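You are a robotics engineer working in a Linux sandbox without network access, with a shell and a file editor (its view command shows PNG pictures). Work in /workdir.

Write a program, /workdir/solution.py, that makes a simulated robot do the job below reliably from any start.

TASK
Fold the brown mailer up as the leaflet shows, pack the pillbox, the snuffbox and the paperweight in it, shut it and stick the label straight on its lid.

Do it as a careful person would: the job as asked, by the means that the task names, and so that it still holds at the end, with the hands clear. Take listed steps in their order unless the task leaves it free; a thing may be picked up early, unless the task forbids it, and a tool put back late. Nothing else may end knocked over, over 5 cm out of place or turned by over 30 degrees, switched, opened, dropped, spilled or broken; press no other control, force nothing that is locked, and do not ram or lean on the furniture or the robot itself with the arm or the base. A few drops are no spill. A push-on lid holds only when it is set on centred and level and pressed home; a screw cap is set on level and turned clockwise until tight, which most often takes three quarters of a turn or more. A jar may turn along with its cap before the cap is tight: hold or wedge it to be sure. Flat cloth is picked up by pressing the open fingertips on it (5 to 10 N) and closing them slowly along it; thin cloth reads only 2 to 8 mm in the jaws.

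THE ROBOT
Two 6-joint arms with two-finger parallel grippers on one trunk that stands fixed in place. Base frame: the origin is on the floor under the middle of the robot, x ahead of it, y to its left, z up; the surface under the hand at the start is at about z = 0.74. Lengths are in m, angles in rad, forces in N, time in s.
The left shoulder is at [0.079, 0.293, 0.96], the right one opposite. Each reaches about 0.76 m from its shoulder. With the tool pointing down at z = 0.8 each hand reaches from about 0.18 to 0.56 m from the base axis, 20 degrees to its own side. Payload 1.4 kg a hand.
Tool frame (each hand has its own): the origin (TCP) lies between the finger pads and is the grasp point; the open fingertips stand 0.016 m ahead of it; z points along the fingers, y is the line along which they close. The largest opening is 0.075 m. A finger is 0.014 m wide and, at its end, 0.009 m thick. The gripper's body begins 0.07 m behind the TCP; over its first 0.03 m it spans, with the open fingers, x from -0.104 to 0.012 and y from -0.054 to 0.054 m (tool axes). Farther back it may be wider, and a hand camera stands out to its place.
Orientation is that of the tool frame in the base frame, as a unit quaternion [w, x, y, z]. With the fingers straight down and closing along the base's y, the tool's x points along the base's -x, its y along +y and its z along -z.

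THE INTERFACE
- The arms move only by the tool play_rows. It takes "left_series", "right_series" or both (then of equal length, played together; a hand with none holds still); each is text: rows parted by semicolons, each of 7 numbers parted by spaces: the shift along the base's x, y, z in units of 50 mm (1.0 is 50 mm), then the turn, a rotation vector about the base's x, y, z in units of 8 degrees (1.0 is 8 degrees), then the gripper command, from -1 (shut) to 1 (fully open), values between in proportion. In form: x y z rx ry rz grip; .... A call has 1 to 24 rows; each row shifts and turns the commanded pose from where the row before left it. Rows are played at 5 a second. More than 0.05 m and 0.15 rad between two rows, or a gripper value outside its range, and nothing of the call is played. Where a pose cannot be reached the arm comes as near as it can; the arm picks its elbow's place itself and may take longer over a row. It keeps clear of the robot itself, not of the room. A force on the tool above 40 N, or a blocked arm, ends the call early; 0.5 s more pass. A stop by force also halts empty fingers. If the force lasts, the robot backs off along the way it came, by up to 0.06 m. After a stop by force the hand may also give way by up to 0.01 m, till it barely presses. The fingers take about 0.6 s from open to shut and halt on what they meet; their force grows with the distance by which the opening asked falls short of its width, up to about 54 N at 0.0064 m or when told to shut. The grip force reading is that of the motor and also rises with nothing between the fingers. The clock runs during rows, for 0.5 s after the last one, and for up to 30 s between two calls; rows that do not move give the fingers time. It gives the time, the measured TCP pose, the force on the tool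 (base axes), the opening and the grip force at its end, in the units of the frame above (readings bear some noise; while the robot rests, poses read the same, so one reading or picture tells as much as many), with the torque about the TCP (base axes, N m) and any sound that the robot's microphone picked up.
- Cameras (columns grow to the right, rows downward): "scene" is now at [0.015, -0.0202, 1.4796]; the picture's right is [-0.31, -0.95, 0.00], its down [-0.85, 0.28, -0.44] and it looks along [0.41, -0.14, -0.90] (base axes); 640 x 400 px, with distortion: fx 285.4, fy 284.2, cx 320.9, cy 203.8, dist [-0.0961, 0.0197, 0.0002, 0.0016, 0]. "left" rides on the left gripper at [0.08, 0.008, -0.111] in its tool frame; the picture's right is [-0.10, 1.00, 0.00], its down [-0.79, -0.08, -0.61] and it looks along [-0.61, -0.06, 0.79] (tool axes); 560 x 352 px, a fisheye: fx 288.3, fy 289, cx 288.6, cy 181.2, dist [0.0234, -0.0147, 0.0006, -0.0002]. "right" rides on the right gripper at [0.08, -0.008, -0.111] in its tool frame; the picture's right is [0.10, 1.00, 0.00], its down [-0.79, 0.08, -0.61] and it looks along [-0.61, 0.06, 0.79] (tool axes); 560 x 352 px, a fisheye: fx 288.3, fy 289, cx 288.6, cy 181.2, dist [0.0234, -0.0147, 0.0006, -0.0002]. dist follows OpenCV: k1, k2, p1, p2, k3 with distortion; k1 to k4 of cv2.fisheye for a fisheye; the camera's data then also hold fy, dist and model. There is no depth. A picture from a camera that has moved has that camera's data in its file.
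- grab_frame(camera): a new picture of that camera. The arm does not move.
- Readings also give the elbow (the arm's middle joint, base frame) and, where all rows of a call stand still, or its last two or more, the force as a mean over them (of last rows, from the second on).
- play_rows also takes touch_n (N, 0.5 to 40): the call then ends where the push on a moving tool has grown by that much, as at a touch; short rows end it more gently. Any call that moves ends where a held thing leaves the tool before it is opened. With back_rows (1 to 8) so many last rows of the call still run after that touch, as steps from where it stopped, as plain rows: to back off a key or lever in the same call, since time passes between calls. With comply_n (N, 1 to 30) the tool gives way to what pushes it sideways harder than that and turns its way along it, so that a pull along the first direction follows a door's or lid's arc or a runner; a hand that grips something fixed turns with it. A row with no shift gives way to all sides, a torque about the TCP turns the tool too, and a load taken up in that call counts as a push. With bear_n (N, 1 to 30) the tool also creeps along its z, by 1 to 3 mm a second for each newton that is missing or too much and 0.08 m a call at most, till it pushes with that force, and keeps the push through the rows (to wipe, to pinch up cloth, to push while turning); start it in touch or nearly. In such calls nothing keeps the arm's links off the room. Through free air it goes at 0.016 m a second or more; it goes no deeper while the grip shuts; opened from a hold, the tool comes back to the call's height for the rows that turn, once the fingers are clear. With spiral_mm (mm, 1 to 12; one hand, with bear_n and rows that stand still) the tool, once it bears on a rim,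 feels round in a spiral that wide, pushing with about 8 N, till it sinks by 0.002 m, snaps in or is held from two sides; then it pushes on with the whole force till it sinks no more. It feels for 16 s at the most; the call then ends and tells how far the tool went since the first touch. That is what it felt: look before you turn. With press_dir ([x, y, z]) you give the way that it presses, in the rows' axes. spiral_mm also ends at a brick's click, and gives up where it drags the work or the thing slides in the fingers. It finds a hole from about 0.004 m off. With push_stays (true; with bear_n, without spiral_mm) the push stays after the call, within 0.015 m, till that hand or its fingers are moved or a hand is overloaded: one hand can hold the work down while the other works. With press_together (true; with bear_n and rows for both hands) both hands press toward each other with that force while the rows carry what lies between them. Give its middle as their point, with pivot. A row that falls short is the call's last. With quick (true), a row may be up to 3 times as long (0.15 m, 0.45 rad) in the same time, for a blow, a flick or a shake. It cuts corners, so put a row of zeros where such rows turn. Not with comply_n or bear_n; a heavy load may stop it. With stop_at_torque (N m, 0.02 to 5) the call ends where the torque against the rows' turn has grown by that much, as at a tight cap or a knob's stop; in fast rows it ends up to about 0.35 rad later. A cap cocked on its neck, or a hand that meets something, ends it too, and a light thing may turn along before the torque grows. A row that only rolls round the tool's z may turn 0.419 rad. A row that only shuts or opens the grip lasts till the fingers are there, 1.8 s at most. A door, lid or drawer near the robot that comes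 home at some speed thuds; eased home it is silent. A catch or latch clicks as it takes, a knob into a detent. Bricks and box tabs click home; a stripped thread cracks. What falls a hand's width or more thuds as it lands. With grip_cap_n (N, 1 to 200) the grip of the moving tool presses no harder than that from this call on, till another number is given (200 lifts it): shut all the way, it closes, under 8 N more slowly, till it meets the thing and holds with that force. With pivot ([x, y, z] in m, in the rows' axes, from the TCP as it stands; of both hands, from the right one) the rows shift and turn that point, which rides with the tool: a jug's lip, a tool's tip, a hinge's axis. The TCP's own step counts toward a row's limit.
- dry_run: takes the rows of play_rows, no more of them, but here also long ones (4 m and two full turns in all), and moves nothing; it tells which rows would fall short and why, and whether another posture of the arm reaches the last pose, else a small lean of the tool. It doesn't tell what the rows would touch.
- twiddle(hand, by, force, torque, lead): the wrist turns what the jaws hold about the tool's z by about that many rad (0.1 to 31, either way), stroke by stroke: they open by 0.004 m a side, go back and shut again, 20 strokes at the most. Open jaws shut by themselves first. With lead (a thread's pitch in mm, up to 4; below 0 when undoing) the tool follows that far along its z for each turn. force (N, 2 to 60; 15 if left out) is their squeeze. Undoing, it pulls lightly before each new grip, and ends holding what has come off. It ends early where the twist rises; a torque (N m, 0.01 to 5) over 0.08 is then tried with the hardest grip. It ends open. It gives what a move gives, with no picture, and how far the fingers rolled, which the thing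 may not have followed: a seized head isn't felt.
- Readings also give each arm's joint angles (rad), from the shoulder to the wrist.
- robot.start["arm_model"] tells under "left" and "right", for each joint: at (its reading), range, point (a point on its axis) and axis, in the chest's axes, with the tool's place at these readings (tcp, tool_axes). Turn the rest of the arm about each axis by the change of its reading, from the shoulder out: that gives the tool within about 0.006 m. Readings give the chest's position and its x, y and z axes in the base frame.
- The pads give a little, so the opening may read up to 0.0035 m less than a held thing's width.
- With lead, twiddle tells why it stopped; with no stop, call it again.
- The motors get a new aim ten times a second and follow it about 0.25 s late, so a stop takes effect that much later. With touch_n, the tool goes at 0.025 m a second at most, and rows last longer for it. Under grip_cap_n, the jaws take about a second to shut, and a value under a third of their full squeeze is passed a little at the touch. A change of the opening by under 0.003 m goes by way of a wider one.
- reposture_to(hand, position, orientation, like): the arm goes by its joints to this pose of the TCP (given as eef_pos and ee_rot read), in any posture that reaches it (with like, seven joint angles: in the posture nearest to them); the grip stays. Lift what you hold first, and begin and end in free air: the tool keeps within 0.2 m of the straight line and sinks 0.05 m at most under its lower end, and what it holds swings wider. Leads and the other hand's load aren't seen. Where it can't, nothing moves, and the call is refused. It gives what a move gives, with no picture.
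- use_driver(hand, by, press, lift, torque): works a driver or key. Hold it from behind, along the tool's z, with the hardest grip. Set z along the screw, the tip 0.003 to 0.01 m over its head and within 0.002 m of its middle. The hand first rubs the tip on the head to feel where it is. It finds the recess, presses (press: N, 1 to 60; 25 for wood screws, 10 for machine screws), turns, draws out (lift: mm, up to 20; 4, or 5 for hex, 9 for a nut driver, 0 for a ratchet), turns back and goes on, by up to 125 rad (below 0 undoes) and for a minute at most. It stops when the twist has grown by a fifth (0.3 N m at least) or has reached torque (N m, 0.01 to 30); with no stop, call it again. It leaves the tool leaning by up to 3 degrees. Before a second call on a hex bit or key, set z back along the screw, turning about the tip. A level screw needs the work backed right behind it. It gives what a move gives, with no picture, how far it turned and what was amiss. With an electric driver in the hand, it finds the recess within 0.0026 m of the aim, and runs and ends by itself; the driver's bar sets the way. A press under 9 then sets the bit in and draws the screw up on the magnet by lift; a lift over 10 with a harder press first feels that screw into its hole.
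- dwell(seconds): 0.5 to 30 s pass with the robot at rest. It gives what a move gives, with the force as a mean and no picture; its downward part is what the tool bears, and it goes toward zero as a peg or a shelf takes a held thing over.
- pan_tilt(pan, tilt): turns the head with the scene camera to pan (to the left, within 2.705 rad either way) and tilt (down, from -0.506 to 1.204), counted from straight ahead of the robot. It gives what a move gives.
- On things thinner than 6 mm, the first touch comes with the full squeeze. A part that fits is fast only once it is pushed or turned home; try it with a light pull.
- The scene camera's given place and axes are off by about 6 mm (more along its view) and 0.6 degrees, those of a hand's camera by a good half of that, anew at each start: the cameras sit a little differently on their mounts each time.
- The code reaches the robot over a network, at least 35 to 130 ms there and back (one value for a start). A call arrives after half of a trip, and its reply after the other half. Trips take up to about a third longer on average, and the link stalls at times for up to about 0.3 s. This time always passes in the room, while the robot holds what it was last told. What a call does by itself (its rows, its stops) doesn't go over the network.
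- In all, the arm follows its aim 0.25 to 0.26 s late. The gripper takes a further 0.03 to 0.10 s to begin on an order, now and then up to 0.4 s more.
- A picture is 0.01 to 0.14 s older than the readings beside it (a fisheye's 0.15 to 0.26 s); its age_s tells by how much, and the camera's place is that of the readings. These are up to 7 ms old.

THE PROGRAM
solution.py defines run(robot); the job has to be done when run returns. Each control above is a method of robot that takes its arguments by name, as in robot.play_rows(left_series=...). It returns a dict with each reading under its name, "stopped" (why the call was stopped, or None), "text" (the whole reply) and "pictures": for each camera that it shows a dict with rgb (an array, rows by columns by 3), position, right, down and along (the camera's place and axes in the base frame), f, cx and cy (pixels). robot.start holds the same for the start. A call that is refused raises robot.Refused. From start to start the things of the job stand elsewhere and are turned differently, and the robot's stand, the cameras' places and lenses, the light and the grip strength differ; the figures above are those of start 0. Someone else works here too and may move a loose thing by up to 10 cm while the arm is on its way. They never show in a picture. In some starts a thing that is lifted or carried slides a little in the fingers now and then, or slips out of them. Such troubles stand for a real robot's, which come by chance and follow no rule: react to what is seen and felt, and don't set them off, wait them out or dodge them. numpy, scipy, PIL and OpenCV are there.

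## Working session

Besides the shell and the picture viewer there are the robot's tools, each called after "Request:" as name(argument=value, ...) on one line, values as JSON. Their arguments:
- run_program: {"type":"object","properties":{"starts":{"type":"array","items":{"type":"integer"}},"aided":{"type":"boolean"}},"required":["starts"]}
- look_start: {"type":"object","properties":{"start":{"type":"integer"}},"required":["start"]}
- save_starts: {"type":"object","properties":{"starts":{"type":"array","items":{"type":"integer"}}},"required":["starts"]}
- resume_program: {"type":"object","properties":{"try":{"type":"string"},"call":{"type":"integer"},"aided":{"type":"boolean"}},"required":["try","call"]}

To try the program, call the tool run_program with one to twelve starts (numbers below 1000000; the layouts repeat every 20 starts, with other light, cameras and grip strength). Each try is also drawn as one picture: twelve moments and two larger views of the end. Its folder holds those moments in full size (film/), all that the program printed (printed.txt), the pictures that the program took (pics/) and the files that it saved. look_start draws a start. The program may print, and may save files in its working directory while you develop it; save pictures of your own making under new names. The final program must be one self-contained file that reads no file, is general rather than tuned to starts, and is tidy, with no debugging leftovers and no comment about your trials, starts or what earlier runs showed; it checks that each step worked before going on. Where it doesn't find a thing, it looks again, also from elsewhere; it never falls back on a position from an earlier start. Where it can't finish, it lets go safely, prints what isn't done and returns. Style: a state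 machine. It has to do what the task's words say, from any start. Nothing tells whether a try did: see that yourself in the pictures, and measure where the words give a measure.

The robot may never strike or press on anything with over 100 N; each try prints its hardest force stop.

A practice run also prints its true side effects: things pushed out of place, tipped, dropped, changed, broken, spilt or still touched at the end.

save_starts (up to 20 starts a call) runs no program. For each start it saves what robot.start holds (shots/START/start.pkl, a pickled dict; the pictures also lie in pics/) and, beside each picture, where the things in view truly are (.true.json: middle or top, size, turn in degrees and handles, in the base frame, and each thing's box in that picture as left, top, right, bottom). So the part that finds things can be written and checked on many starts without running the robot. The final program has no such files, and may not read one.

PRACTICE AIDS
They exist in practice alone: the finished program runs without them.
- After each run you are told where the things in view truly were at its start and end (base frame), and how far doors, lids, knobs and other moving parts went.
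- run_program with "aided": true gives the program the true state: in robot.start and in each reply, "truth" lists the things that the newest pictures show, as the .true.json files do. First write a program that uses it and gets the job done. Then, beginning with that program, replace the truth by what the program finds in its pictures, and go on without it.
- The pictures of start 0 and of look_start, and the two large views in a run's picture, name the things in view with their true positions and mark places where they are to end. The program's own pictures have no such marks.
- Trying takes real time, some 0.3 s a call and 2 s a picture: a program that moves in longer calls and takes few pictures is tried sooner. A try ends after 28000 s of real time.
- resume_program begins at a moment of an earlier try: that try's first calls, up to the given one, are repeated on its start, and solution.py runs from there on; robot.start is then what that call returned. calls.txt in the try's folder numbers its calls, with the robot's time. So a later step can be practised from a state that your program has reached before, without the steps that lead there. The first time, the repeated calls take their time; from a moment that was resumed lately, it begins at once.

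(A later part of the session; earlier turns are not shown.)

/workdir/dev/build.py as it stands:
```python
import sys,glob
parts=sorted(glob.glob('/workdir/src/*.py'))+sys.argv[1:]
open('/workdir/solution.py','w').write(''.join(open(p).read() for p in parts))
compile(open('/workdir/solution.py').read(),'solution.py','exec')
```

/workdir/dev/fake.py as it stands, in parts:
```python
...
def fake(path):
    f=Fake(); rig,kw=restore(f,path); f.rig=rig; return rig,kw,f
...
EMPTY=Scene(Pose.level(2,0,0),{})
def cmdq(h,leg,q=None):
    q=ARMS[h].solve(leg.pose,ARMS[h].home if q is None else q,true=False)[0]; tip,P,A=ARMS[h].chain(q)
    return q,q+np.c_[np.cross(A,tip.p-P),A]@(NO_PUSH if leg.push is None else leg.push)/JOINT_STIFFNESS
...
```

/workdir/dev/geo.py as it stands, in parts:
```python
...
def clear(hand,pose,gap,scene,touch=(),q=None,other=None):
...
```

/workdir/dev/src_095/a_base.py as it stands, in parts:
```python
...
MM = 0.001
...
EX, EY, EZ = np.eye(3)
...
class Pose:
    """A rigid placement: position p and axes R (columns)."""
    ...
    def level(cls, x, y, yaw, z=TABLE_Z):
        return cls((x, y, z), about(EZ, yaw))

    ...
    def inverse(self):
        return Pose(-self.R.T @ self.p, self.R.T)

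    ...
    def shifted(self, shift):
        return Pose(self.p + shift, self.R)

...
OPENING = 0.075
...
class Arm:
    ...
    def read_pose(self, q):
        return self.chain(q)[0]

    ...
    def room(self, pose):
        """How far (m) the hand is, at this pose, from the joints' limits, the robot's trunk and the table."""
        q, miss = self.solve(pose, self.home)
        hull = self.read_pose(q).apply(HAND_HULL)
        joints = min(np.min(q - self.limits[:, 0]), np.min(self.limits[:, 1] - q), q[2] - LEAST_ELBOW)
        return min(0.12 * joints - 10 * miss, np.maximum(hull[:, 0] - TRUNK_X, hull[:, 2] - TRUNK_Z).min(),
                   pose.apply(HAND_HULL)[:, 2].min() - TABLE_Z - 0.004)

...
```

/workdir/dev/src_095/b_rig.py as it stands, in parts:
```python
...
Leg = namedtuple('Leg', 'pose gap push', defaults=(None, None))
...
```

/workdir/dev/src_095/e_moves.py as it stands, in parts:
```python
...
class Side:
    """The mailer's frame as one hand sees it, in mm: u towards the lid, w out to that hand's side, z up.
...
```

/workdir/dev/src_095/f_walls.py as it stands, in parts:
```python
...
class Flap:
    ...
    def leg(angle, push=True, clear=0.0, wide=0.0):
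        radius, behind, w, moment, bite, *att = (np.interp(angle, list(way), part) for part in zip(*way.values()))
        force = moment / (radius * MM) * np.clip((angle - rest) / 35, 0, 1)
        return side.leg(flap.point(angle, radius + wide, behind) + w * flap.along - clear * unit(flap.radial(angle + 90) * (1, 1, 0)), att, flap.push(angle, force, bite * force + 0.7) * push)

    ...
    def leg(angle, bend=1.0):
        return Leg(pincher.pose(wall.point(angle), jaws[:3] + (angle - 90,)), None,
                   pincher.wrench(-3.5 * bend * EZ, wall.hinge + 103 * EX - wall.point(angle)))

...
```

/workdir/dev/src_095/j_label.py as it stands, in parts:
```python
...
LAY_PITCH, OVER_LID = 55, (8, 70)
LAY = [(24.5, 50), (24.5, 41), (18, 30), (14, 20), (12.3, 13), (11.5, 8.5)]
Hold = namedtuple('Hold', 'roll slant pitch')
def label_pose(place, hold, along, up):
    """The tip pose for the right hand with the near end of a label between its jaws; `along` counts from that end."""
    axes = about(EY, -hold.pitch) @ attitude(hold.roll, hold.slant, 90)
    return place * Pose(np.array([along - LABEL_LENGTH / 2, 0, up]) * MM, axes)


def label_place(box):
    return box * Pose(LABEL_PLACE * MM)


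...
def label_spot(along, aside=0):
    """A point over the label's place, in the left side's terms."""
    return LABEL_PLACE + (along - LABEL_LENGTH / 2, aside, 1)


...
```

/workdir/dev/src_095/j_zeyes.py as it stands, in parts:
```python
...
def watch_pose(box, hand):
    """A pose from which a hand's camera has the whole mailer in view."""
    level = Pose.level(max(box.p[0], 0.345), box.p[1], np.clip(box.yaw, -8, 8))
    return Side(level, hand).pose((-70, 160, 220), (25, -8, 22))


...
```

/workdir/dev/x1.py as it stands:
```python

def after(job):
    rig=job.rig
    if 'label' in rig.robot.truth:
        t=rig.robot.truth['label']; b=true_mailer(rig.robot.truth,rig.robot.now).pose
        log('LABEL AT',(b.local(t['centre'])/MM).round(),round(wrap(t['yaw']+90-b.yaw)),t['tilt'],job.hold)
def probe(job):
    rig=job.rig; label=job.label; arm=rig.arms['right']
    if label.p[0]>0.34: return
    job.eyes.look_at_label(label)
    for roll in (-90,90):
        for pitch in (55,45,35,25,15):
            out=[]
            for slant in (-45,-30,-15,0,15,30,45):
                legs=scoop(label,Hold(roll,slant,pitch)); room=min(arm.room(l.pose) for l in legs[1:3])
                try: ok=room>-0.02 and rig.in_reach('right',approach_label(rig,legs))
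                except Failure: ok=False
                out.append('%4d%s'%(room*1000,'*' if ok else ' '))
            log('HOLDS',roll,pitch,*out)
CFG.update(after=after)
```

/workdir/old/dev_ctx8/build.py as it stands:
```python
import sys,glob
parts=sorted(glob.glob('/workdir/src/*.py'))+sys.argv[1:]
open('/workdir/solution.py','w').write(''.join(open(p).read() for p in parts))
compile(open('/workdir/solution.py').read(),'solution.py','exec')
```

```bash
cd /workdir && cat dev/geo.py dev/fake.py dev/dry.py; sed -n '/^class Arm/,/^class View/p' src/a_base.py; grep -n "HULL" src/a_base.py
```

```text
# offline geometry: hands, arms, box, clearances, drawing
exec(open('/workdir/dev/off.py').read())
from scipy.spatial import ConvexHull
S0=start(16); ARMS={h:Arm(h,S0) for h in HANDS}
def boxpts(x,y,z): return np.array([(a,b,c) for a in x for b in y for c in z],float)
def cyl(cx,r,z0,z1): return np.array([(cx+r*np.cos(a),r*np.sin(a),z) for a in np.arange(8)*np.pi/4 for z in (z0,z1)])
class Piece:
    def __init__(s,pts,step=9):
        s.v=np.array(pts)*MM; h=ConvexHull(s.v); s.eq=np.unique(h.equations.round(6),axis=0); s.tri=h.simplices; s.n=h.equations[:,:3]
        P=[]
        for t in s.tri:
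            for a,b in ((0,1),(1,2),(2,0)):
                A,B=s.v[t[a]],s.v[t[b]]; k=int(np.linalg.norm(B-A)/(step*MM))+1
                P+=list(A+(B-A)*np.linspace(0,1,k+1)[:,None])
        P=np.array(P); _,i=np.unique((P/(step*MM*0.8)).round(),axis=0,return_index=True); s.pts=np.vstack([P[i],s.v])
    def sdf(s,P): return (P@s.eq[:,:3].T+s.eq[:,3]).max(axis=1)
_f1=np.vstack([boxpts((-6,6),(0,7),(0,)),boxpts((-22,7),(0,8),(-21,))]); _f2=np.vstack([boxpts((-22,7),(0,8),(-21,)),boxpts((-72,11),(0,28),(-80,-86))])
FING={s:[Piece(f*(1,s,1),6 if f is _f1 else 9) for f in (_f1,_f2)] for s in (1,-1)}
BODY={'body':Piece(boxpts((-104,12),(-54,54),(-86,-116)),12),'motor':Piece(cyl(-44,33,-116,-170),14),'cam':Piece(boxpts((62,98),(-22,22),(-108,-146)),12),'stalk':Piece(boxpts((-15,65),(-8,8),(-130,-146)),14)}
def hand_pieces(pose,gap):
    out=[(n,pose,p) for n,p in BODY.items()]
    for s in (1,-1):
        for k,p in enumerate(FING[s]): out.append((('tip','finger')[k],pose*Pose((0,s*gap/2,0)),p))
    return out
def links(hand,q):
    _,P,A=ARMS[hand].chain(q); out=[]
    for a,b,r in ((1,2,.042),(2,3,.038),(3,4,.038),(4,5,.035)):
        for t in np.linspace(0,1,7 if a<3 else 3): out.append(np.r_[P[a]+(P[b]-P[a])*t,r])
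    d=A[4]*np.sign(A[4]@(P[4]-P[5]))
    out+=[np.r_[P[4]+d*t,0.036] for t in (0.025,0.05)]
    return np.array(out)
def _grid(o):
    c=(o[:,:2]*1000).astype(np.float32); lo,hi=c.min(0),c.max(0)
    G=[(u,v) for u in np.arange(lo[0]+3,hi[0],7) for v in np.arange(lo[1]+3,hi[1],7) if cv2.pointPolygonTest(c,(float(u),float(v)),False)>0]
    for a,b in zip(c,np.roll(c,1,0)): G+=list(a+(b-a)*np.linspace(0,1,int(np.linalg.norm(b-a)/4)+1,endpoint=False)[:,None])
    return np.c_[G,[1.4]*len(G)]*MM
GRID={n:_grid(p.outline) for n,p in PANELS.items()}
class Scene:
    def __init__(s,box,angles):
        s.box,s.angles=box,angles; s.poses=panel_poses(box,angles)
        s.pts=np.vstack([s.poses[n].apply(g) for n,g in GRID.items()]); s.own=np.concatenate([[n]*len(g) for n,g in GRID.items()])
        s.up=s.pts[:,2]>TABLE_Z+0.004
def block_d(P): return np.maximum(P[:,0]-0.15,P[:,2]-0.84)
def clear(hand,pose,gap,scene,touch=(),q=None,other=None):
    "dict of clearances in mm; touch = panels the tips may touch"
    out={}
    q,miss=ARMS[hand].solve(pose,ARMS[hand].home if q is None else q,true=False)
    lim=ARMS[hand].limits; out['reach']=(-miss*1000-5 if miss>1e-3 else np.degrees(np.minimum(q-lim[:,0],lim[:,1]-q).min()),'j%d'%(np.minimum(q-lim[:,0],lim[:,1]-q).argmin()+1))
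    pcs=hand_pieces(pose,gap); L=links(hand,q)
    P,own=scene.pts[scene.up],scene.own[scene.up]; free=~np.isin(own,list(touch)); best=(99,'')
    for n,T,p in pcs:
        sel=free if n=='tip' else slice(None)
        if len(P[sel]):
            d=p.sdf(T.local(P[sel]))*1000-1.4
            if n=='finger': d=d+np.where(free,0,4)
            i=d.argmin(); best=min(best,(d[i],n+'/'+own[sel][i]))
    if len(P):
        d=(np.linalg.norm(P[::3,None]-L[:,:3],axis=2)-L[:,3]).min()*1000; best=min(best,(d,'link'))
    out['card']=best
    out['table']=min(((T.apply(p.v)[:,2].min()-TABLE_Z)*1000,n) for n,T,p in pcs if n not in('tip','finger'))
    out['block']=min(min((block_d(T.apply(p.pts)).min()*1000-12,n) for n,T,p in pcs),((block_d(L[7:,:3])-L[7:,3]).min()*1000-12,'link'))
    if other is not None:
        oh,opose,ogap,oq=other; opcs=hand_pieces(opose,ogap); OL=links(oh,oq); OP=np.vstack([T.apply(p.pts) for n,T,p in opcs]); MP=np.vstack([T.apply(p.pts) for n,T,p in pcs])
        b=min((p.sdf(T.local(OP)).min()*1000,n) for n,T,p in pcs)
        b=min(b,((np.linalg.norm(L[:,None,:3]-OL[:,:3],axis=2)-L[:,None,3]-OL[:,3]).min()*1000,'links'))
        b=min(b,((np.linalg.norm(OP[::2,None]-L[:,:3],axis=2)-L[:,3]).min()*1000,'link'),((np.linalg.norm(MP[::2,None]-OL[:,:3],axis=2)-OL[:,3]).min()*1000,'olink'))
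        out['other']=(b[0]-15,b[1])
    return out,q
def fmt(c): return ' '.join('%s %d(%s)'%(k,v[0],v[1]) for k,v in c.items())
def draw(scene,hands,az,el,size=420,scale=850,centre=None):
    d=np.array([cosd(el)*cosd(az),cosd(el)*sind(az),-sind(el)]); r=np.array([sind(az),-cosd(az),0]); dn=np.cross(d,r)
    c=scene.box.apply((0.02,0,0.08)) if centre is None else centre
    im=np.full((size,size,3),235,np.uint8); zb=np.full((size,size),1e9)
    def tri(V,col):
        X=np.c_[(V-c)@r*scale+size/2,(V-c)@dn*scale+size/2]; Z=(V-c)@d
        m=np.zeros((size,size),np.uint8); cv2.fillPoly(m,[np.round(X).astype(np.int32)],1); yy,xx=np.nonzero(m)
        if not len(xx): return
        k=np.linalg.lstsq(np.c_[X,np.ones(len(X))],Z,rcond=None)[0]; z=np.clip(k[0]*xx+k[1]*yy+k[2],Z.min(),Z.max()); ok=z<zb[yy,xx]
        zb[yy[ok],xx[ok]]=z[ok]; im[yy[ok],xx[ok]]=col
    tri(np.array([(0.17,-.5,.739),(0.7,-.5,.739),(0.7,.5,.739),(0.17,.5,.739)]),(150,190,180))
    for i,(n,p) in enumerate(PANELS.items()):
        T=scene.poses[n]; tri(T.apply(p.outline),np.array([225,180,110])*(0.6+0.3*abs(T.R[:,2]@unit((0.3,0.5,0.8)))+0.04*(i%3)))
    for h,pose,gap,q in hands:
        col=np.array((90,90,220) if h=='left' else (220,80,80))
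        for n,T,p in hand_pieces(pose,gap):
            for t,nn in zip(p.tri,p.n):
                if (T.R@nn)@d<0: tri(T.apply(p.v[t]),col*(0.45+0.55*abs((T.R@nn)@unit((0.3,0.5,0.8)))))
        P=ARMS[h].chain(q)[1]; X=np.c_[(P-c)@r*scale+size/2,(P-c)@dn*scale+size/2]; cv2.polylines(im,[X.astype(np.int32)],False,col.tolist(),2)
    return im
def sheet(frames,name='/workdir/v/geo.png',views=((0,30),(90,3),(0,89))):
    cv2.imwrite(name,np.vstack([np.hstack([draw(s,h,*v,size=330,scale=680) for s,h in frames]) for v in views])[...,::-1])
exec(open('/workdir/dev/geo.py').read())
class Fake:
    "offline robot: follows commands exactly"
    Refused=KeyboardInterrupt
    def dry_run(s,**k): return {'text':'every row is in reach'}
    def __init__(s): s.start=S0; s.rig=None; s.verbose=False
    def play_rows(s,**k):
        if s.verbose:
            for a,b in k.items(): print(a); print(np.array([[float(x) for x in r.split()] for r in b.split(';')])*[50,50,50,8,8,8,1])
        r=dict(s.rig.reply); r['stopped']=None; r['text']='click'
        for h in HANDS:
            q=s.rig.row[h].joints; T=s.rig.arms[h].read_pose(q)*TIP.inverse(); x,y,z,w=Rotation.from_matrix(T.R).as_quat()
            r[h+'_eef_pos']=T.p; r[h+'_ee_rot']=[w,x,y,z]; r[h+'_joint angles']=np.insert(q,2,0); r[h+'_finger_gap']=s.rig.row[h].gap
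        return r
    def dwell(s,**k): return s.rig.reply
    def pan_tilt(s,**k): return s.rig.reply
def fake(path):
    f=Fake(); rig,kw=restore(f,path); f.rig=rig; return rig,kw,f
def blockm(hand,q,gap):
    pose=ARMS[hand].read_pose(q); L=links(hand,q)
    return min(min((block_d(T.apply(p.pts)).min()*1000-20,n) for n,T,p in hand_pieces(pose,gap)),((block_d(L[7:,:3])-L[7:,3]).min()*1000-20,'link'))
SCENE=[None]; TOUCH=[()]
def watch(rig,every=2):
    "print worst margins of each play"
    orig=rig.play
    def play(rows,**k):
        n=max(len(r) for r in rows.values()); R={h:(rows[h]+[rows[h][-1]]*n)[:n] if h in rows else [rig.row[h]]*n for h in HANDS}
        W={}
        def note(k,v,i):
            if k not in W or v[0]<W[k][0]: W[k]=(v[0],'%s@%d/%d'%(v[1],i,n))
        for i in sorted(set(list(range(0,n,every))+[n-1])):
            C={}
            for h in HANDS:
                r=R[h][i]; tip,P,A=rig.arms[h].chain(r.joints); d=np.c_[np.cross(A,tip.p-P),A]@r.push/JOINT_STIFFNESS; C[h]=r.joints+d/max(1,np.abs(d).max()/MOST_LEAD)
            for h in rows:
                r=R[h][i]; lim=rig.arms[h].limits; m=np.minimum(C[h]-lim[:,0],lim[:,1]-C[h])
                note(h[0]+'.lim',(np.degrees(m.min()),'j%d'%(m.argmin()+1)),i); note(h[0]+'.block',blockm(h,C[h],r.gap),i)
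                o=OTHER[h]; sc=SCENE[0](i/max(n-1,1)) if callable(SCENE[0]) else SCENE[0] or Scene(Pose.level(2,0,0),{})
                c,_=clear(h,rig.arms[h].true_pose(r.joints),r.gap,sc,TOUCH[0],r.joints)
                note(h[0]+'.table',c['table'],i)
                if SCENE[0]: note(h[0]+'.card',c['card'],i)
            c,_=clear('left',ARMS['left'].read_pose(C['left']),R['left'][i].gap,Scene(Pose.level(2,0,0),{}),(),C['left'],('right',ARMS['right'].read_pose(C['right']),R['right'][i].gap,C['right']))
            note('other',c['other'],i)
            l,r=R['left'][i],R['right'][i]; c,_=clear('left',rig.arms['left'].true_pose(l.joints),l.gap,Scene(Pose.level(2,0,0),{}),(),l.joints,('right',rig.arms['right'].true_pose(r.joints),r.gap,r.joints)); note('real',(c['other'][0]+15,c['other'][1]),i)
        import inspect; print('%-16s'%'<'.join(f.function[:9] for f in inspect.stack()[1:3]),fmt({k:v for k,v in W.items() if v[0]<(12 if 'lim' in k or 'card' in k else 25)}))
        return orig(rows,**k)
    rig.play=play
Spy.__getattr__=lambda s,name:getattr(s.r,name)
EMPTY=Scene(Pose.level(2,0,0),{})
def cmdq(h,leg,q=None):
    q=ARMS[h].solve(leg.pose,ARMS[h].home if q is None else q,true=False)[0]; tip,P,A=ARMS[h].chain(q)
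    return q,q+np.c_[np.cross(A,tip.p-P),A]@(NO_PUSH if leg.push is None else leg.push)/JOINT_STIFFNESS
def pair(l,r):
    "real and commanded clearance of two legs (left, right)"
    (ql,cl),(qr,cr)=cmdq('left',l),cmdq('right',r); gl,gr=l.gap or 0,r.gap or 0
    f=lambda a,b:clear('left',ARMS['left'].read_pose(a),gl,EMPTY,(),a,('right',ARMS['right'].read_pose(b),gr,b))[0]['other'][0]+15
    return f(ql,qr),f(cl,cr)
def solo(h,leg,sc,touch=()):
    q,c=cmdq(h,leg); o,_=clear(h,leg.pose,leg.gap or 0,sc,touch,q); o['block']=blockm(h,c,leg.gap or 0); return o
# whole job offline on a layout: python3 dev/dry.py N [middle] ; prints tight margins
import sys
exec(open('/workdir/dev/fake.py').read())
CFG['snap']=False
def dry(n,middle=None,verbose=True,state='find_label',stop=None,every=3,prep=None):
    T=things(n); f=Fake(); f.start=start(n); job=Job(f); rig=f.rig=job.rig; JOB[0]=job; rig.look=lambda *a,**k:None
    m=T['brown mailer']; W=dict(m=Mailer(Pose.level(*m['centre'][:2],m['yaw']+90)),spots={k:Pose.level(*T[k]['centre'][:2],T[k]['yaw']) for k in THINGS},
        label=Pose.level(*T['label']['centre'][:2],T['label']['yaw']+90,LABEL_Z),held=None)
    job.mailer=W['m']; job.label=W['label']; G=globals(); saved={k:G[k] for k in('slide_box','drag_blank','drag_box','carry','pick')}
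    for k in('slide_box','drag_blank','drag_box'):
        def w(rig,box,goal,*a,k=k): saved[k](rig,box,goal,*a); W['m']=Mailer(goal,W['m'].angles)
        G[k]=w
    def pick_(rig,spot,grasp):
        W['held']=min(W['spots'],key=lambda k:np.linalg.norm(W['spots'][k].p-spot)); W['g']=grasp; G['holds']=lambda *a:True
        if verbose: print('  pick',W['held'],spot*1000,grasp)
        return saved['pick'](rig,spot,grasp)
    def carry_(rig,grasp,way):
        r=saved['carry'](rig,grasp,way); p=(way[-1]*Pose((0,0,-0.006))).p; s=W['spots'][W['held']]
        W['spots'][W['held']]=Pose.level(*p[:2],s.yaw+np.degrees(np.arctan2(-way[-1].R[0,1],way[-1].R[1,1]))-W['g'].yaw); return r
    G['pick'],G['carry']=pick_,carry_
    class E(Eyes):
        def survey(s,mailer,expected,fixed): W['m']=W['m'].folded(expected); s.watch(mailer.pose); return W['m']
        def label_on_lid(s,box): return Pose()
        def glance(s,m,*a): s.rig.fly({'left':watch_pose(m.pose,'left')},OPENING); return m.pose
    class V: pass
    G['find_thing']=lambda v,n,*a:(W['spots'][n],1); G['find_label']=lambda *a:(W['label'],1); G['fit_label']=lambda v,l:(l,1)
    sw=rig.swing
    def swing(h,goal,gap=None,after=None):
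        r=sw(h,goal,gap,after); d=rig.turn_joints(h,goal,0,after or rig.row[h])
        if len(r)!=len(d) and verbose: print('    detour',W['state'],sys._getframe(1).f_code.co_name,h,len(d),len(r))
        return r
    rig.swing=swing
    job.eyes=E(rig); orig=rig.play; out=[]; seen=set(); low={h:[] for h in HANDS}; feeder=W['label']*Pose((0.0453,0,-0.0375))
    def play(rows,*a,**k):
        N=max(len(r) for r in rows.values()); R={h:(rows[h]+[rows[h][-1]]*N)[:N] if h in rows else [rig.row[h]]*N for h in HANDS}; M={}
        fr=sys._getframe(1)
        while fr.f_code.co_name in('move','grip','stroke','play'): fr=fr.f_back
        name=fr.f_code.co_name; tag='%s/%s:%d'%(W['state'],name,fr.f_lineno-fr.f_code.co_firstlineno)
        def note(k,v,w=''):
            if k not in M or v<M[k][0]: M[k]=(v,w)
        sc=Scene(W['m'].pose,W['m'].angles)
        for i in sorted(set(list(range(0,N,every))+[N-1])):
            C={}
            for h in HANDS:
                r=R[h][i]; tip,P,A=rig.arms[h].chain(r.joints); d=np.c_[np.cross(A,tip.p-P),A]@r.push/JOINT_STIFFNESS; C[h]=r.joints+d/max(1,np.abs(d).max()/MOST_LEAD)
            for h in rows:
                r=R[h][i]; lim=rig.arms[h].limits; mm=np.minimum(C[h]-lim[:,0],lim[:,1]-C[h]); note(h[0]+'.lim',np.degrees(mm.min())*2+12*(mm.argmin()==5),'j%d'%(mm.argmin()+1)); note(h[0]+'.block',*blockm(h,C[h],r.gap))
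                pose=rig.arms[h].true_pose(r.joints); pcs=hand_pieces(pose,r.gap); P=np.vstack([T_.apply(p.pts) for _,T_,p in pcs]); L=links(h,r.joints)
                low[h].append((tag,P[P[:,2]<0.83],W['m'].pose))
                note(h[0]+'.table',min(T_.apply(p.v)[:,2].min() for n_,T_,p in pcs if n_ not in('tip','finger'))*1000-740)
                if name!='take_label': note(h[0]+'.feeder',min((np.abs(feeder.local(P))-(.06,.059,.0375)).max(axis=1).min(),((np.abs(feeder.local(L[:,:3]))-(.06,.059,.0375)).max(axis=1)-L[:,3]).min())*1000)
                for k_,s in W['spots'].items():
                    if name not in('pick','carry') or k_!=W['held']:
                        if W['state'] not in('turn_box','place_box') and not inside(s.p,W['m'].pose): note(h[0]+'.'+k_,np.maximum(np.linalg.norm((P-s.p)[:,:2],axis=1)-.022,P[:,2]-.763).min()*1000)
                if name in SWINGS or (name,fr.f_lineno-fr.f_code.co_firstlineno) in SWINGS: note(h[0]+'.card',*clear(h,pose,r.gap,sc,(),r.joints)[0]['card'])
            l,r=R['left'][i],R['right'][i]
            if np.linalg.norm(rig.arms['left'].read_pose(l.joints).p-rig.arms['right'].read_pose(r.joints).p)<0.33:
                for nm,a_,b_ in (('cmd',C['left'],C['right']),('real',l.joints,r.joints)):
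                    c=clear('left',ARMS['left'].read_pose(a_),l.gap,EMPTY,(),a_,('right',ARMS['right'].read_pose(b_),r.gap,b_))[0]['other']; note(nm,c[0]+15,c[1])
        t={k:v for k,v in M.items() if v[0]<(7 if 'card' in k else 12) and not (k[1:]=='.card' and (name in('block_box','unblock_box') or v[0]>=0 and (W['state']=='fold_sides' or name=='carry')))}
        if tag in seen: t={}
        seen.add(tag) if t and name not in('pick','carry','look_closely') else 0
        if t: out.append((tag,t)); verbose and print('%-38s'%tag,fmt(t))
        return orig(rows,*a,**k)
    rig.play=play; W['state']='park'; park(rig)
    if prep: prep(job,W)
    try:
        while state and state!=stop:
            W['state']=state; nxt=getattr(job,state)(); state=nxt and nxt.__name__
            if middle is not None: job.middle=middle
    except Failure as e: print('FAILURE',state,e)
    G.update(saved); print('layout',n,'middle %.3f'%job.middle,job.hold,job.to_do)
    return out,low,job
SWINGS={'watch','widen_slot','park','hold_down','find_things','look_closely','look_at_label','find_label','leave_floor','block_box','unblock_box','carry','pack','stick_label'}
if __name__=='__main__' and len(sys.argv)>1 and sys.argv[0].endswith('dry.py'):
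    out,low,job=dry(int(sys.argv[1]),float(sys.argv[2]) if len(sys.argv)>2 else None)
    pickle.dump(low,open('/tmp/low%s.pkl'%sys.argv[1],'wb'))
class Arm:
    """One arm's kinematics, as read and as it really is. All poses are those of the fingertips."""

    def __init__(self, hand, start):
        model, chest = start['arm_model'][hand], np.array(start['chest position'])
        self.hand = hand
        self.home = np.array(model['at'])[JOINTS]
        self.limits = np.array(model['range'])[JOINTS]
        self.points = np.array(model['point'])[JOINTS] + chest
        self.axes = unit(np.array(model['axis'])[JOINTS])
        axes = Rotation.from_matrix(np.array(model['tool_axes']).T).as_matrix()
        self.home_tip = Pose(np.array(model['tcp']) + chest, axes) * TIP
        self.given_mount = self.home_tip.inverse() * picture_pose(start['pictures'][hand])
        self.forget()

    def forget(self):
        self.mount = self.given_mount
        self.errors = np.zeros(len(ERROR_SPREAD))
        self.sightings = []

    def chain(self, q):
        """Tip pose, joint points and joint axes of the ideal arm."""
        R, t = np.eye(3), np.zeros(3)
        points, axes = np.empty((6, 3)), np.empty((6, 3))
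        for j in range(6):
            points[j], axes[j] = R @ self.points[j] + t, R @ self.axes[j]
            R = R @ turn(self.axes[j] * (q[j] - self.home[j]))
            t = points[j] - R @ self.points[j]
        return Pose(t, R) * self.home_tip, points, axes

    def read_pose(self, q):
        return self.chain(q)[0]

    def sag(self, q):
        """How far the joints give under the arm's own weight."""
        tip, points, axes = self.chain(q)
        centres = np.vstack([(points[1:-1] + points[2:]) / 2, tip.apply((-0.04, 0, -0.126))])
        torque = np.zeros(6)
        for j in range(1, 6):
            lever = LINK_MASS[j - 1:] @ (centres[j - 1:] - points[j])
            torque[j] = 9.81 * (axes[j, 1] * lever[0] - axes[j, 0] * lever[1])
        return JOINT_FLEX * torque + JOINT_PLAY * np.tanh(torque / 0.05)

    def true_pose(self, q, errors=None, sag=None):
        e = self.errors if errors is None else errors
        tilt = turn(e[3:6])
        base = Pose(e[:3] + self.points[0] - tilt @ self.points[0], tilt)
        sag = self.sag(q) if sag is None else sag
        return base * self.read_pose(q + e[6:12] + sag) * Pose(e[12:15], turn(e[15:18]))

    def solve(self, goal, q, true=True, margin=0.02):
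        """Joint readings that put the tip at the goal, and what is left over (m).

        At a joint's limit, the tip's place goes before its attitude.
        """
        q, low, high = np.array(q, float), self.limits[:, 0] + margin, self.limits[:, 1] - margin
        if true:
            low[2] = LEAST_ELBOW
        for _ in range(40):
            tip, points, axes = self.chain(q)
            miss = (self.true_pose(q) if true else tip).step_to(goal)
            J, free = np.vstack([np.cross(axes, tip.p - points).T, axes.T]), np.ones(6, bool)
            while True:
                weight = np.repeat([1, 0.15 if free.all() else 0.025], 3)
                A = weight[:, None] * J * free
                step = np.linalg.solve(A.T @ A + 1e-5 * np.eye(6), A.T @ (weight * miss))
                halted = free & ((q <= low) & (step < 0) | (q >= high) & (step > 0))
                if not halted.any():
                    break
                free &= ~halted
            if np.abs(step).max() < 5e-5:
                break
            q = np.clip(q + step * min(1.0, 0.4 / np.abs(step).max()), low, high)
        return q, float(np.linalg.norm(miss * np.repeat([1, 0.012], 3)))

    def room(self, pose):
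        """How far (m) the hand is, at this pose, from the joints' limits, the robot's trunk and the table."""
        q, miss = self.solve(pose, self.home)
        hull = self.read_pose(q).apply(HAND_HULL)
        joints = min(np.min(q - self.limits[:, 0]), np.min(self.limits[:, 1] - q), q[2] - LEAST_ELBOW)
        return min(0.12 * joints - 10 * miss, np.maximum(hull[:, 0] - TRUNK_X, hull[:, 2] - TRUNK_Z).min(),
                   pose.apply(HAND_HULL)[:, 2].min() - TABLE_Z - 0.004)

    def calibrate(self):
        """Fit the arm's errors to all camera poses that were measured so far."""
        sags = [self.sag(q) for q, _, _ in self.sightings]

        def residuals(errors):
            parts = [errors / ERROR_SPREAD]
            for (q, camera, weight), sag in zip(self.sightings, sags):
                parts.append(weight @ camera.step_to(self.true_pose(q, errors, sag) * self.mount))
            return np.concatenate(parts)

        fit = least_squares(residuals, self.errors, x_scale=ERROR_SPREAD, max_nfev=8)
        self.errors = fit.x
        return np.sqrt(np.mean(fit.fun[len(ERROR_SPREAD):].reshape(-1, 6) ** 2, axis=1))


# ----------------------------------------------------------------- cameras

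def picture_pose(picture):
    axes = np.array([picture['right'], picture['down'], picture['along']]).T
    return Pose(picture['position'], Rotation.from_matrix(axes).as_matrix())


TABLE_COLOUR = np.float32([62, 92, 92])


class View:
121:HAND_HULL = np.vstack([lattice(np.linspace(-104, 12, 5), (-54, 0, 54), (-86, -116)), lattice((62, 98), (-22, 22), (-108, -146)),
123:FINGER_HULL = np.vstack([lattice((-6, 6), (0, 7), 0), lattice((-22, -8, 7), (0, 8), -21), lattice((-42, -17, 9), (0, 16), -45),
131:    one = FINGER_HULL + gap / 2 * EY
221:        hull = self.read_pose(q).apply(HAND_HULL)
224:                   pose.apply(HAND_HULL)[:, 2].min() - TABLE_Z - 0.004)
```

```bash
cd /workdir && grep -h "SLIP\|LABEL label (" runs/09[235]_*/log.txt | awk '/LABEL/{l=$0} /SLIP/{print l, $0}' | sed -E 's/ +/ /g' | sort -t= -k2 | cut -c1-150; cat src/e_moves.py; cat src/d_calib.py
```

```text
 LABEL label (399.6 -347.0 -6.4) err [11. 4.] 0 SLIP (-3.8 -2.3 -0.8) Hold(roll=-90, slant=-30, pitch=55)
 LABEL label (322.4 -409.9 10.0) err [-4. -4.] 0 SLIP (-0.5 -1.6 0.4) Hold(roll=-90, slant=0, pitch=55)
 LABEL label (330.7 -412.9 10.0) err [ 5. -7.] 0 SLIP (-0.4 -0.2 -0.1) Hold(roll=-90, slant=0, pitch=55)
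 LABEL label (349.3 -382.1 22.1) err [ 3. -0.] 0 SLIP (-2.9 -0.2 0.2) Hold(roll=-90, slant=0, pitch=55)
 LABEL label (352.5 -444.4 15.9) err [8. 4.] 0 SLIP (-2.4 -0.2 -1.1) Hold(roll=-90, slant=0, pitch=55)
 LABEL label (356.9 -454.4 15.2) err [12. -6.] 0 SLIP (1.7 -2.5 -0.2) Hold(roll=-90, slant=0, pitch=55)
 LABEL label (392.7 -308.3 18.0) err [-0. 2.] 0 SLIP (-3.4 0.1 0.1) Hold(roll=-90, slant=0, pitch=55)
 LABEL label (394.2 -314.4 18.6) err [ 1. -4.] 0 SLIP (-2.1 -0.3 -0.4) Hold(roll=-90, slant=0, pitch=55)
 LABEL label (398.0 -499.3 19.5) err [-10. -18.] -1 SLIP (-4.8 -0.2 -0.8) Hold(roll=-90, slant=0, pitch=55)
 LABEL label (430.9 -439.3 -19.2) err [ 6. -4.] 0 SLIP (0.1 -3.4 -0.9) Hold(roll=-90, slant=0, pitch=55)
 LABEL label (438.0 -501.8 22.2) err [-16. -1.] 0 SLIP (-3.4 1.5 0.4) Hold(roll=-90, slant=0, pitch=55)
 LABEL label (444.5 -455.0 6.8) err [ 7. -8.] 0 SLIP (-3.5 -0.5 -1.1) Hold(roll=-90, slant=0, pitch=55)
 LABEL label (460.8 -360.0 18.5) err [-2. -2.] 0 SLIP (-2.5 -0.9 -0.7) Hold(roll=-90, slant=0, pitch=55)
 LABEL label (463.8 -494.1 22.4) err [10. 7.] 0 SLIP (-5.5 -1.5 -1.3) Hold(roll=-90, slant=0, pitch=55)
 LABEL label (465.0 -362.3 18.2) err [ 2. -4.] 0 SLIP (-2.0 0.8 1.2) Hold(roll=-90, slant=0, pitch=55)
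 LABEL label (474.5 -316.3 -20.9) err [-6. 14.] 0 SLIP (-6.5 0.3 0.2) Hold(roll=-90, slant=0, pitch=55)
 LABEL label (484.0 -331.8 -21.3) err [ 4. -2.] 0 SLIP (-3.2 0.7 0.2) Hold(roll=-90, slant=0, pitch=55)
 LABEL label (498.1 -407.7 10.7) err [4. 1.] 0 SLIP (-3.8 0.7 -0.5) Hold(roll=-90, slant=0, pitch=55)
 LABEL label (503.3 -415.9 -30.8) err [-2. -1.] 0 SLIP (-6.1 -0.2 0.7) Hold(roll=-90, slant=0, pitch=55)
 LABEL label (514.2 -411.7 -30.6) err [9. 3.] 0 SLIP (-3.3 0.8 -0.4) Hold(roll=-90, slant=0, pitch=55)
 LABEL label (401.1 -233.9 -32.7) err [-2. 6.] 0 SLIP (-4.6 3.6 3.9) Hold(roll=90, slant=0, pitch=55)
 LABEL label (477.9 -236.8 -25.9) err [-0. -1.] 0 SLIP (-4.9 4.0 0.2) Hold(roll=90, slant=0, pitch=55)
 LABEL label (479.6 -241.6 -25.5) err [ 2. -6.] 0 SLIP (-7.8 9.0 1.3) Hold(roll=90, slant=0, pitch=55)
 LABEL label (324.6 -241.4 -25.5) err [-9. 14.] 0 SLIP (-6.9 -1.1 -0.4) Hold(roll=90, slant=15, pitch=55)
 LABEL label (245.0 -249.4 -35.5) err [-6. 1.] 0 SLIP (-0.3 -5.7 -1.0) Hold(roll=90, slant=30, pitch=55)
 LABEL label (245.0 -249.4 -35.5) err [-6. 1.] 0 SLIP None Hold(roll=90, slant=30, pitch=55)
 LABEL label (254.2 -260.8 -34.5) err [ 3. -11.] 0 SLIP (-1.9 -0.3 -3.1) Hold(roll=90, slant=30, pitch=55)
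 LABEL label (258.2 -246.4 -34.8) err [7. 4.] 0 SLIP (-0.8 -5.0 -10.3) Hold(roll=90, slant=30, pitch=55)


# ------------------------------------------------------------ basic moves

class Side:
    """The mailer's frame as one hand sees it, in mm: u towards the lid, w out to that hand's side, z up.

    An attitude is (yaw, lean along u, lean along w), in degrees; yaw 90 has the hand's camera outwards.
    A fourth angle, if given, pitches the hand so placed towards the lid.
    """

    def __init__(self, box, hand):
        self.box, self.hand, self.sign = box, hand, SIDE[hand]

    def pose(self, point, att):
        yaw, ahead, out, pitch = (*att, 0)[:4]
        axes = attitude(-self.sign * yaw, np.hypot(ahead, out), np.degrees(np.arctan2(self.sign * out, ahead)))
        return self.box * Pose(np.multiply(point, (MM, self.sign * MM, MM)), about(EY, pitch) @ axes)

    def vector(self, parts):
        return self.box.R @ np.multiply(parts, (1, self.sign, 1))

    def wrench(self, push, lever=(0, 0, 0)):
        """Force and torque at the tip point for a push that acts `lever` away from it."""
        return np.r_[self.vector(push), np.cross(self.vector(lever) * MM, self.vector(push))]

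    def leg(self, point, att, push=(0, 0, 0), gap=None):
        return Leg(self.pose(point, att), None if gap is None else gap * MM, self.wrench(push))

    def reach(self, att, direction):
        """How far the shut, rounded fingertips stand out from the tip point in this direction."""
        x, y, z = self.pose((0, 0, 0), att).R.T @ self.vector(direction)
        return 2 * abs(x) + 4.5 * abs(y) + 3 * (1 - z)

    def local(self, point):
        return self.box.local(point) * (1, self.sign, 1) / MM


def tilted(yaw, lean):
    """The attitude of a hand that leans towards its camera, so that its two fingertips stay level."""
    return yaw, -lean * cosd(yaw), lean * sind(yaw)


def hold_down(rig, side, point, att, force, gap=0, above=(0, 0, 70), near=(0, 0, 12)):
    """Press on the card with the fingertips, less hard if the arm cannot. `above` and `near` are stops on the way in."""
    point, push = np.array(point, float), -force * EZ if np.isscalar(force) else force
    rows = rig.swing(side.hand, side.pose(point + above, att), gap * MM)
    rows += rig.line(side.hand, [side.leg(point + near, att)], after=rows[-1])
    for share in (1, 0.8, 0.65):
        legs = [side.leg(point, att), side.leg(point, att, share * push)]
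        if rig.play({side.hand: rows + rig.line(side.hand, legs, 0.04, after=rows[-1] if rows else None)}):
            return
        if np.linalg.norm(side.local(rig.tip(side.hand).p) - point) > 20:
            break
        rows = []
    raise OutOfReach(f'the {side.hand} hand cannot hold the mailer down')


def let_up(rig, hand, shift):
    """Rows that take the push off and draw the hand back."""
    return rig.line(hand, [Leg(None, push=NO_PUSH), rig.aimed(hand).shifted(shift)], 0.12)


def stroke(rig, hand, legs, speed=0.06, spin=35.0):
    """Move one hand through legs while the other, if it holds the card down, takes up its sideways push."""
    rows = {hand: rig.line(hand, legs, speed, spin)}
    holder, before = rig.row[OTHER[hand]], rig.row[hand].push[:3]
    if holder.push[2] < -5:
        lever = rig.aimed(hand).p - rig.aimed(OTHER[hand]).p
        change = [row.push[:3] - before for row in rows[hand]]
        rows[OTHER[hand]] = [holder._replace(push=holder.push - np.r_[0.35 * c[:2], 0, 0, 0, 0.45 * np.cross(lever, c)[2]]) for c in change]
    return rig.play(rows)


DRAG_FOLLOWS = 0.82
FLAT_HOLDS = [((u, 80, CARD), (8, ahead, 10)) for ahead in (0, -10, 10) for u in (80, 115, 45, 15)]
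STRIP_HOLDS = [((-22, 188, CARD), (yaw, ahead, 14)) for ahead in (0, 8, -8) for yaw in (8, 20)]


def drag_blank(rig, box, goal, holds):
    """Press on the card with both hands and draw it to the goal. It slips, so the hands go a little farther.

    Each hand takes the first of the holds, each a point and an attitude, that leaves it room.
    """
    step, above, legs = box.step_to(goal) / DRAG_FOLLOWS, {}, {}
    count = 1 + int(abs(step[5]) / 0.15)
    for hand in HANDS:
        way = [Side(box.nudged(step * k / count), hand) for k in range(count + 1)]
        point, att = max(holds, key=lambda hold: min(0.04, rig.room(hand, [way[0].pose(*hold), way[-1].pose(*hold)])))
        above[hand] = rig.swing(hand, way[0].pose(point + 70 * EZ, att), 0)
        stops = [side.leg(point, att, -7 * EZ) for side in way]
        rubs = [np.r_[3.5 * unit(b.pose.p - a.pose.p + 1e-9), 0, 0, 0] for a, b in zip(stops, stops[1:])]
        legs[hand] = [way[0].leg(point + 10 * EZ, att), way[0].leg(point, att), stops[0]]
        legs[hand] += [stop._replace(push=stop.push + rub) for stop, rub in zip(stops, rubs[:1] + rubs)]
        legs[hand] += [stops[-1], Leg(None, push=NO_PUSH), way[-1].pose(point + 15 * EZ, att), way[-1].pose(np.add(point, (-15, 25, 60)), att)]
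    rig.play(above)
    return rig.play(rig.together(legs, 0.06))


def slide_box(rig, box, goal, lean=16):
    """Clamp the box between the hands by its side walls and slide it to the goal. The hands lean outwards."""
    step, legs, above = box.step_to(goal), {}, {}
    count, wall = 1 + int(abs(step[5]) / 0.15), np.array([0, 100, 32])
    for hand in HANDS:
        way = [Side(box.nudged(step * k / count), hand) for k in range(count + 1)]
        first, last = way[0], way[-1]
        att = max(((yaw, ahead, lean) for ahead in (0, -8, 8, -15, 15, -24, 24) for yaw in (8, 0, 16, -10)),
                  key=lambda att: min(0.03, rig.room(hand, [side.pose(wall + off, att) for side in (first, last) for off in ((0, 5, 0), (0, 20, 65))])))
        above[hand] = rig.swing(hand, first.pose(wall + (0, 15, 71), att), 0)
        clamps = [side.leg(wall + 5 * EY, att, -5 * EY) for side in way]
        rubs = [np.r_[1.5 * unit(b.pose.p - a.pose.p + 1e-9), 0, 0, 0] for a, b in zip(clamps, clamps[1:])]
        legs[hand] = [first.leg(wall + (0, 15, 11), att), first.leg(wall + 13 * EY, att), clamps[0]]
        legs[hand] += [clamp._replace(push=clamp.push + rub) for clamp, rub in zip(clamps, rubs[:1] + rubs)]
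        legs[hand] += [clamps[-1], *(last.leg(wall + way_out, att) for way_out in ((0, 8, 1), (0, 18, 5), (0, 20, 61)))]
    rig.play(above)
    return rig.play(rig.together(legs, 0.05))


# ------------------------------------------------------------- calibration

PARK = {'left': Pose((0.24, 0.40, 0.97), DOWN), 'right': Pose((0.24, -0.40, 0.97), DOWN)}
CALIBRATION_VIEWS = [(0, 0, 0, 0.30), (45, 25, -90, 0.27), (90, 0, 0, 0.29), (70, 30, 180, 0.25),
                     (0, 30, -90, 0.25), (-60, 30, -120, 0.26), (-70, 10, -90, 0.28), (20, 15, 150, 0.27)]


def park(rig):
    rig.fly(PARK)


def let_go(rig):
    """Take the pushes off, set down what is held, and draw both hands back and away."""
    for hand in HANDS:
        try:
            rig.move(hand, [Leg(None, push=NO_PUSH)])
            tip = rig.aimed(hand)
            if rig.row[hand].gap == 0 and rig.opening(hand) > 0.025:
                rig.move(hand, [tip.shifted((TABLE_Z + 0.006 - tip.p[2]) * EZ)], touch_n=8)
            rig.grip(hand, min(rig.opening(hand) + 0.012, OPENING), grip_cap_n=200)
            rig.move(hand, [rig.aimed(hand) * Pose((0, 0, -0.04))])
        except (OutOfReach, rig.robot.Refused):
            rig.settle(hand)
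    park(rig)


def looking_at(hand, target, yaw, lean, towards, distance):
    """The tip pose that has the target in its camera's view; angles are given for the right hand."""
    R = attitude(-SIDE[hand] * yaw, lean, -SIDE[hand] * towards)
    return Pose(target - R @ (np.array([-0.42, 0, 0.907]) * distance + (0.08, 0, -0.127)), R)


def calibrate_hand(rig, hand, blank):
    """Find an arm's errors and its camera's mount by looking at the flat blank from several sides."""
    arm, views = rig.arms[hand], []
    target = blank.apply((0.05, 0.04 * SIDE[hand], 0))
    target[0] = np.clip(target[0], 0.35, 0.42)
    for spec in CALIBRATION_VIEWS:
        pose = looking_at(hand, target, *spec)
        pose.p[0] = max(pose.p[0], 0.28)
        nearby = (pose.shifted(SIDE[hand] * aside * EY) for aside in (0, 0.04, 0.08, 0.12))
        pose = next((pose for pose in nearby if arm.room(pose) > 0), None)
        if pose is None:
            continue
        rig.play({hand: rig.swing(hand, pose, OPENING)})
        view = rig.look(hand, steady=True)
        views.append(view)
        seen, _ = search_blank(view, blank, 0.045, blank.yaw + np.arange(-8, 9, 2))
        camera, weight = camera_from_blank(view, blank, blank * seen.inverse() * view.pose)
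        if camera is not None:
            arm.sightings.append((view.joints, camera, weight))
            arm.calibrate()
    arm.mount = fit_mount(views, arm.given_mount)
    if len(arm.sightings) < 5 or arm.calibrate().max() > 3:
        arm.forget()
```

```bash
cd /workdir && python3 dev/build.py dev/harness.py dev/x1.py >/dev/null; cat dev/off.py | head -30; cat > /tmp/t1.py <<'E'
exec(open('/workdir/dev/fake.py').read())
box=Pose.level(0.419,-0.003,29.5)
left=Side(box,'left'); att=(75,20,36)
def pr(l,r):
    (ql,cl),(qr,cr)=cmdq('left',l),cmdq('right',r)
    c=clear('left',ARMS['left'].read_pose(cl),l.gap or 0,EMPTY,(),cl,('right',ARMS['right'].read_pose(cr),r.gap or 0,cr))[0]['other']
    return '%d(%s)'%(c[0]+15,c[1])
for roll,slant,slip in [(-90,-30,0),(-90,0,0),(-90,30,0),(90,-30,0),(90,-15,0),(90,0,0),(90,15,0),(90,30,0),(90,30,-6),(90,30,6)]:
    hold=Hold(roll,slant,55); place=label_place(box)*Pose((0,slip*MM,0)).inverse()
    R=[Leg(label_pose(place,hold,*k),0) for k in (OVER_LID,LAY[0],LAY[2],LAY[-1])]
    w=Leg(watch_pose(box,'left'),OPENING)
    print(roll,slant,slip,'watch',[pr(w,r) for r in R],'pin',[pr(l,R[-1]) for l in (left.leg(label_spot(66)+50*EZ,att),left.leg(label_spot(66),att,-8*EZ),left.leg(label_spot(47)+10*EZ,att),left.leg(label_spot(47),att,-10*EZ))])
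E
python3 /tmp/t1.py
```

```text
# offline: load src + harness, and a start
import glob,pickle,sys
exec(''.join(open(p).read() for p in sorted(glob.glob('/workdir/src/*.py'))+['/workdir/dev/harness.py']))
CFG['log']='/tmp/log.txt'
def panel_poses(box,a): return Mailer(box,a).panel_poses()
def start(n): return pickle.load(open('/workdir/shots/%d/start.pkl'%n,'rb'))
import json
def things(n):
    d=json.load(open('/workdir/shots/%d/pics/000_scene.true.json'%n))
    if not isinstance(d,list): d=[v for v in d.values() if isinstance(v,list) and v and isinstance(v[0],dict)][0]
    return {t['name']:t for t in d}
-90 -30 0 watch ['146(tip)', '141(tip)', '141(tip)', '140(tip)'] pin ['40(tip)', '55(tip)', '20(tip)', '39(finger)']
-90 0 0 watch ['89(tip)', '72(tip)', '85(tip)', '94(tip)'] pin ['37(tip)', '53(body)', '21(tip)', '38(finger)']
-90 30 0 watch ['45(tip)', '63(tip)', '81(tip)', '85(olink)'] pin ['37(tip)', '43(body)', '18(tip)', '31(body)']
90 -30 0 watch ['116(tip)', '111(tip)', '111(tip)', '111(tip)'] pin ['37(tip)', '53(body)', '20(tip)', '39(finger)']
90 -15 0 watch ['96(tip)', '79(tip)', '79(tip)', '88(tip)'] pin ['38(tip)', '49(body)', '21(tip)', '38(body)']
90 0 0 watch ['62(tip)', '52(tip)', '64(tip)', '78(tip)'] pin ['37(tip)', '43(body)', '21(tip)', '29(body)']
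90 15 0 watch ['38(tip)', '46(tip)', '47(olink)', '50(olink)'] pin ['38(tip)', '33(body)', '20(tip)', '21(body)']
90 30 0 watch ['1(olink)', '-12(olink)', '-6(olink)', '10(olink)'] pin ['25(cam)', '24(body)', '8(cam)', '11(body)']
90 30 -6 watch ['-2(olink)', '-17(olink)', '-8(olink)', '10(olink)'] pin ['26(cam)', '24(body)', '8(cam)', '11(body)']
90 30 6 watch ['6(olink)', '-7(olink)', '-3(olink)', '12(olink)'] pin ['28(cam)', '21(body)', '9(cam)', '11(body)']
```

```bash
cd /workdir && cat > /tmp/t2.py <<'E'
exec(open('/workdir/dev/fake.py').read())
box=Pose.level(0.419,-0.003,29.5)
left=Side(box,'left')
def pr(l,r):
    (ql,cl),(qr,cr)=cmdq('left',l),cmdq('right',r)
    c=clear('left',ARMS['left'].read_pose(cl),l.gap or 0,EMPTY,(),cl,('right',ARMS['right'].read_pose(cr),r.gap or 0,cr))[0]['other']
    return '%d(%s)'%(c[0]+15,c[1])
H=[Hold(*h,55) for h in [(-90,-30),(-90,0),(-90,30),(90,0),(90,15),(90,30)]]
for sh in [(0,.04,0),(0,.06,0),(0,.08,0),(0.02,.06,0),(0,.06,.02)]:
    w=Leg(watch_pose(box,'left').shifted(np.array(sh)),OPENING)
    print(sh,round(ARMS['left'].room(w.pose)*1000),[pr(w,Leg(label_pose(label_place(box),H[-1],*k),0)) for k in (OVER_LID,LAY[0],LAY[2],LAY[-1])])
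for att in [(75,20,36),(75,28,30),(75,30,20),(60,20,36),(90,20,36),(90,28,30),(100,28,30),(60,28,30),(45,28,30),(105,20,36),(90,34,20)]:
    L=[left.leg(label_spot(66)+50*EZ,att),left.leg(label_spot(66),att,-8*EZ),left.leg(label_spot(47)+10*EZ,att),left.leg(label_spot(47),att,-10*EZ)]
    q,c=cmdq('left',L[3]); lim=ARMS['left'].limits
    print(att,'room',[round(ARMS['left'].room(l.pose)*1000) for l in L],'lim',np.degrees(np.minimum(c-lim[:,0],lim[:,1]-c)).round(),[[pr(l,Leg(label_pose(label_place(box),h,*LAY[-1]),0)) for l in L[2:]] for h in (H[0],H[1],H[-1])])
E
python3 /tmp/t2.py
```

```text
(0, 0.04, 0) 64 ['38(olink)', '25(olink)', '29(olink)', '39(olink)']
(0, 0.06, 0) 61 ['57(olink)', '44(olink)', '48(olink)', '57(olink)']
(0, 0.08, 0) 58 ['75(olink)', '63(olink)', '68(olink)', '76(olink)']
(0.02, 0.06, 0) 61 ['63(olink)', '49(olink)', '54(olink)', '63(olink)']
(0, 0.06, 0.02) 52 ['53(olink)', '45(olink)', '53(olink)', '66(olink)']
(75, 20, 36) room [104, 79, 89, 79] lim [145.  67.  83.  59.  57. 107.] [['20(tip)', '39(finger)'], ['21(tip)', '38(finger)'], ['8(cam)', '11(body)']]
(75, 28, 30) room [59, 74, 84, 85] lim [146.  57.  64.  41.  53. 103.] [['18(tip)', '46(finger)'], ['20(tip)', '45(finger)'], ['13(cam)', '24(body)']]
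(75, 30, 20) room [-7, -3, 17, 22] lim [144.  41.  32.  17.  56. 100.] [['19(tip)', '47(finger)'], ['20(tip)', '47(finger)'], ['17(tip)', '32(body)']]
(60, 20, 36) room [103, 85, 95, 85] lim [146.  66.  82.  59.  57. 115.] [['18(tip)', '48(finger)'], ['17(tip)', '44(body)'], ['-2(cam)', '6(cam)']]
(90, 20, 36) room [107, 72, 82, 72] lim [143.  69.  85.  59.  57.  94.] [['20(tip)', '27(finger)'], ['23(tip)', '27(finger)'], ['21(body)', '10(body)']]
(90, 28, 30) room [62, 79, 87, 79] lim [145.  59.  67.  42.  53.  89.] [['19(tip)', '36(finger)'], ['22(tip)', '38(finger)'], ['20(tip)', '22(body)']]
(100, 28, 30) room [65, 74, 84, 74] lim [144.  61.  69.  43.  53.  80.] [['18(tip)', '27(finger)'], ['21(tip)', '29(finger)'], ['21(tip)', '24(body)']]
(60, 28, 30) room [57, 70, 83, 83] lim [147.  56.  62.  41.  53. 116.] [['16(tip)', '51(finger)'], ['15(tip)', '49(finger)'], ['13(cam)', '12(cam)']]
(45, 28, 30) room [57, 70, 83, 84] lim [148.  55.  62.  41.  53. 106.] [['14(tip)', '50(finger)'], ['15(tip)', '43(body)'], ['13(cam)', '0(cam)']]
(105, 20, 36) room [110, 70, 80, 70] lim [142.  71.  85.  61.  57.  80.] [['19(tip)', '26(finger)'], ['21(tip)', '24(finger)'], ['22(tip)', '10(body)']]
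(90, 34, 20) room [-66, -5, 0, 3] lim [144.  37.  23.  10.  53.  84.] [['18(tip)', '41(body)'], ['21(tip)', '48(finger)'], ['19(tip)', '28(links)']]
```

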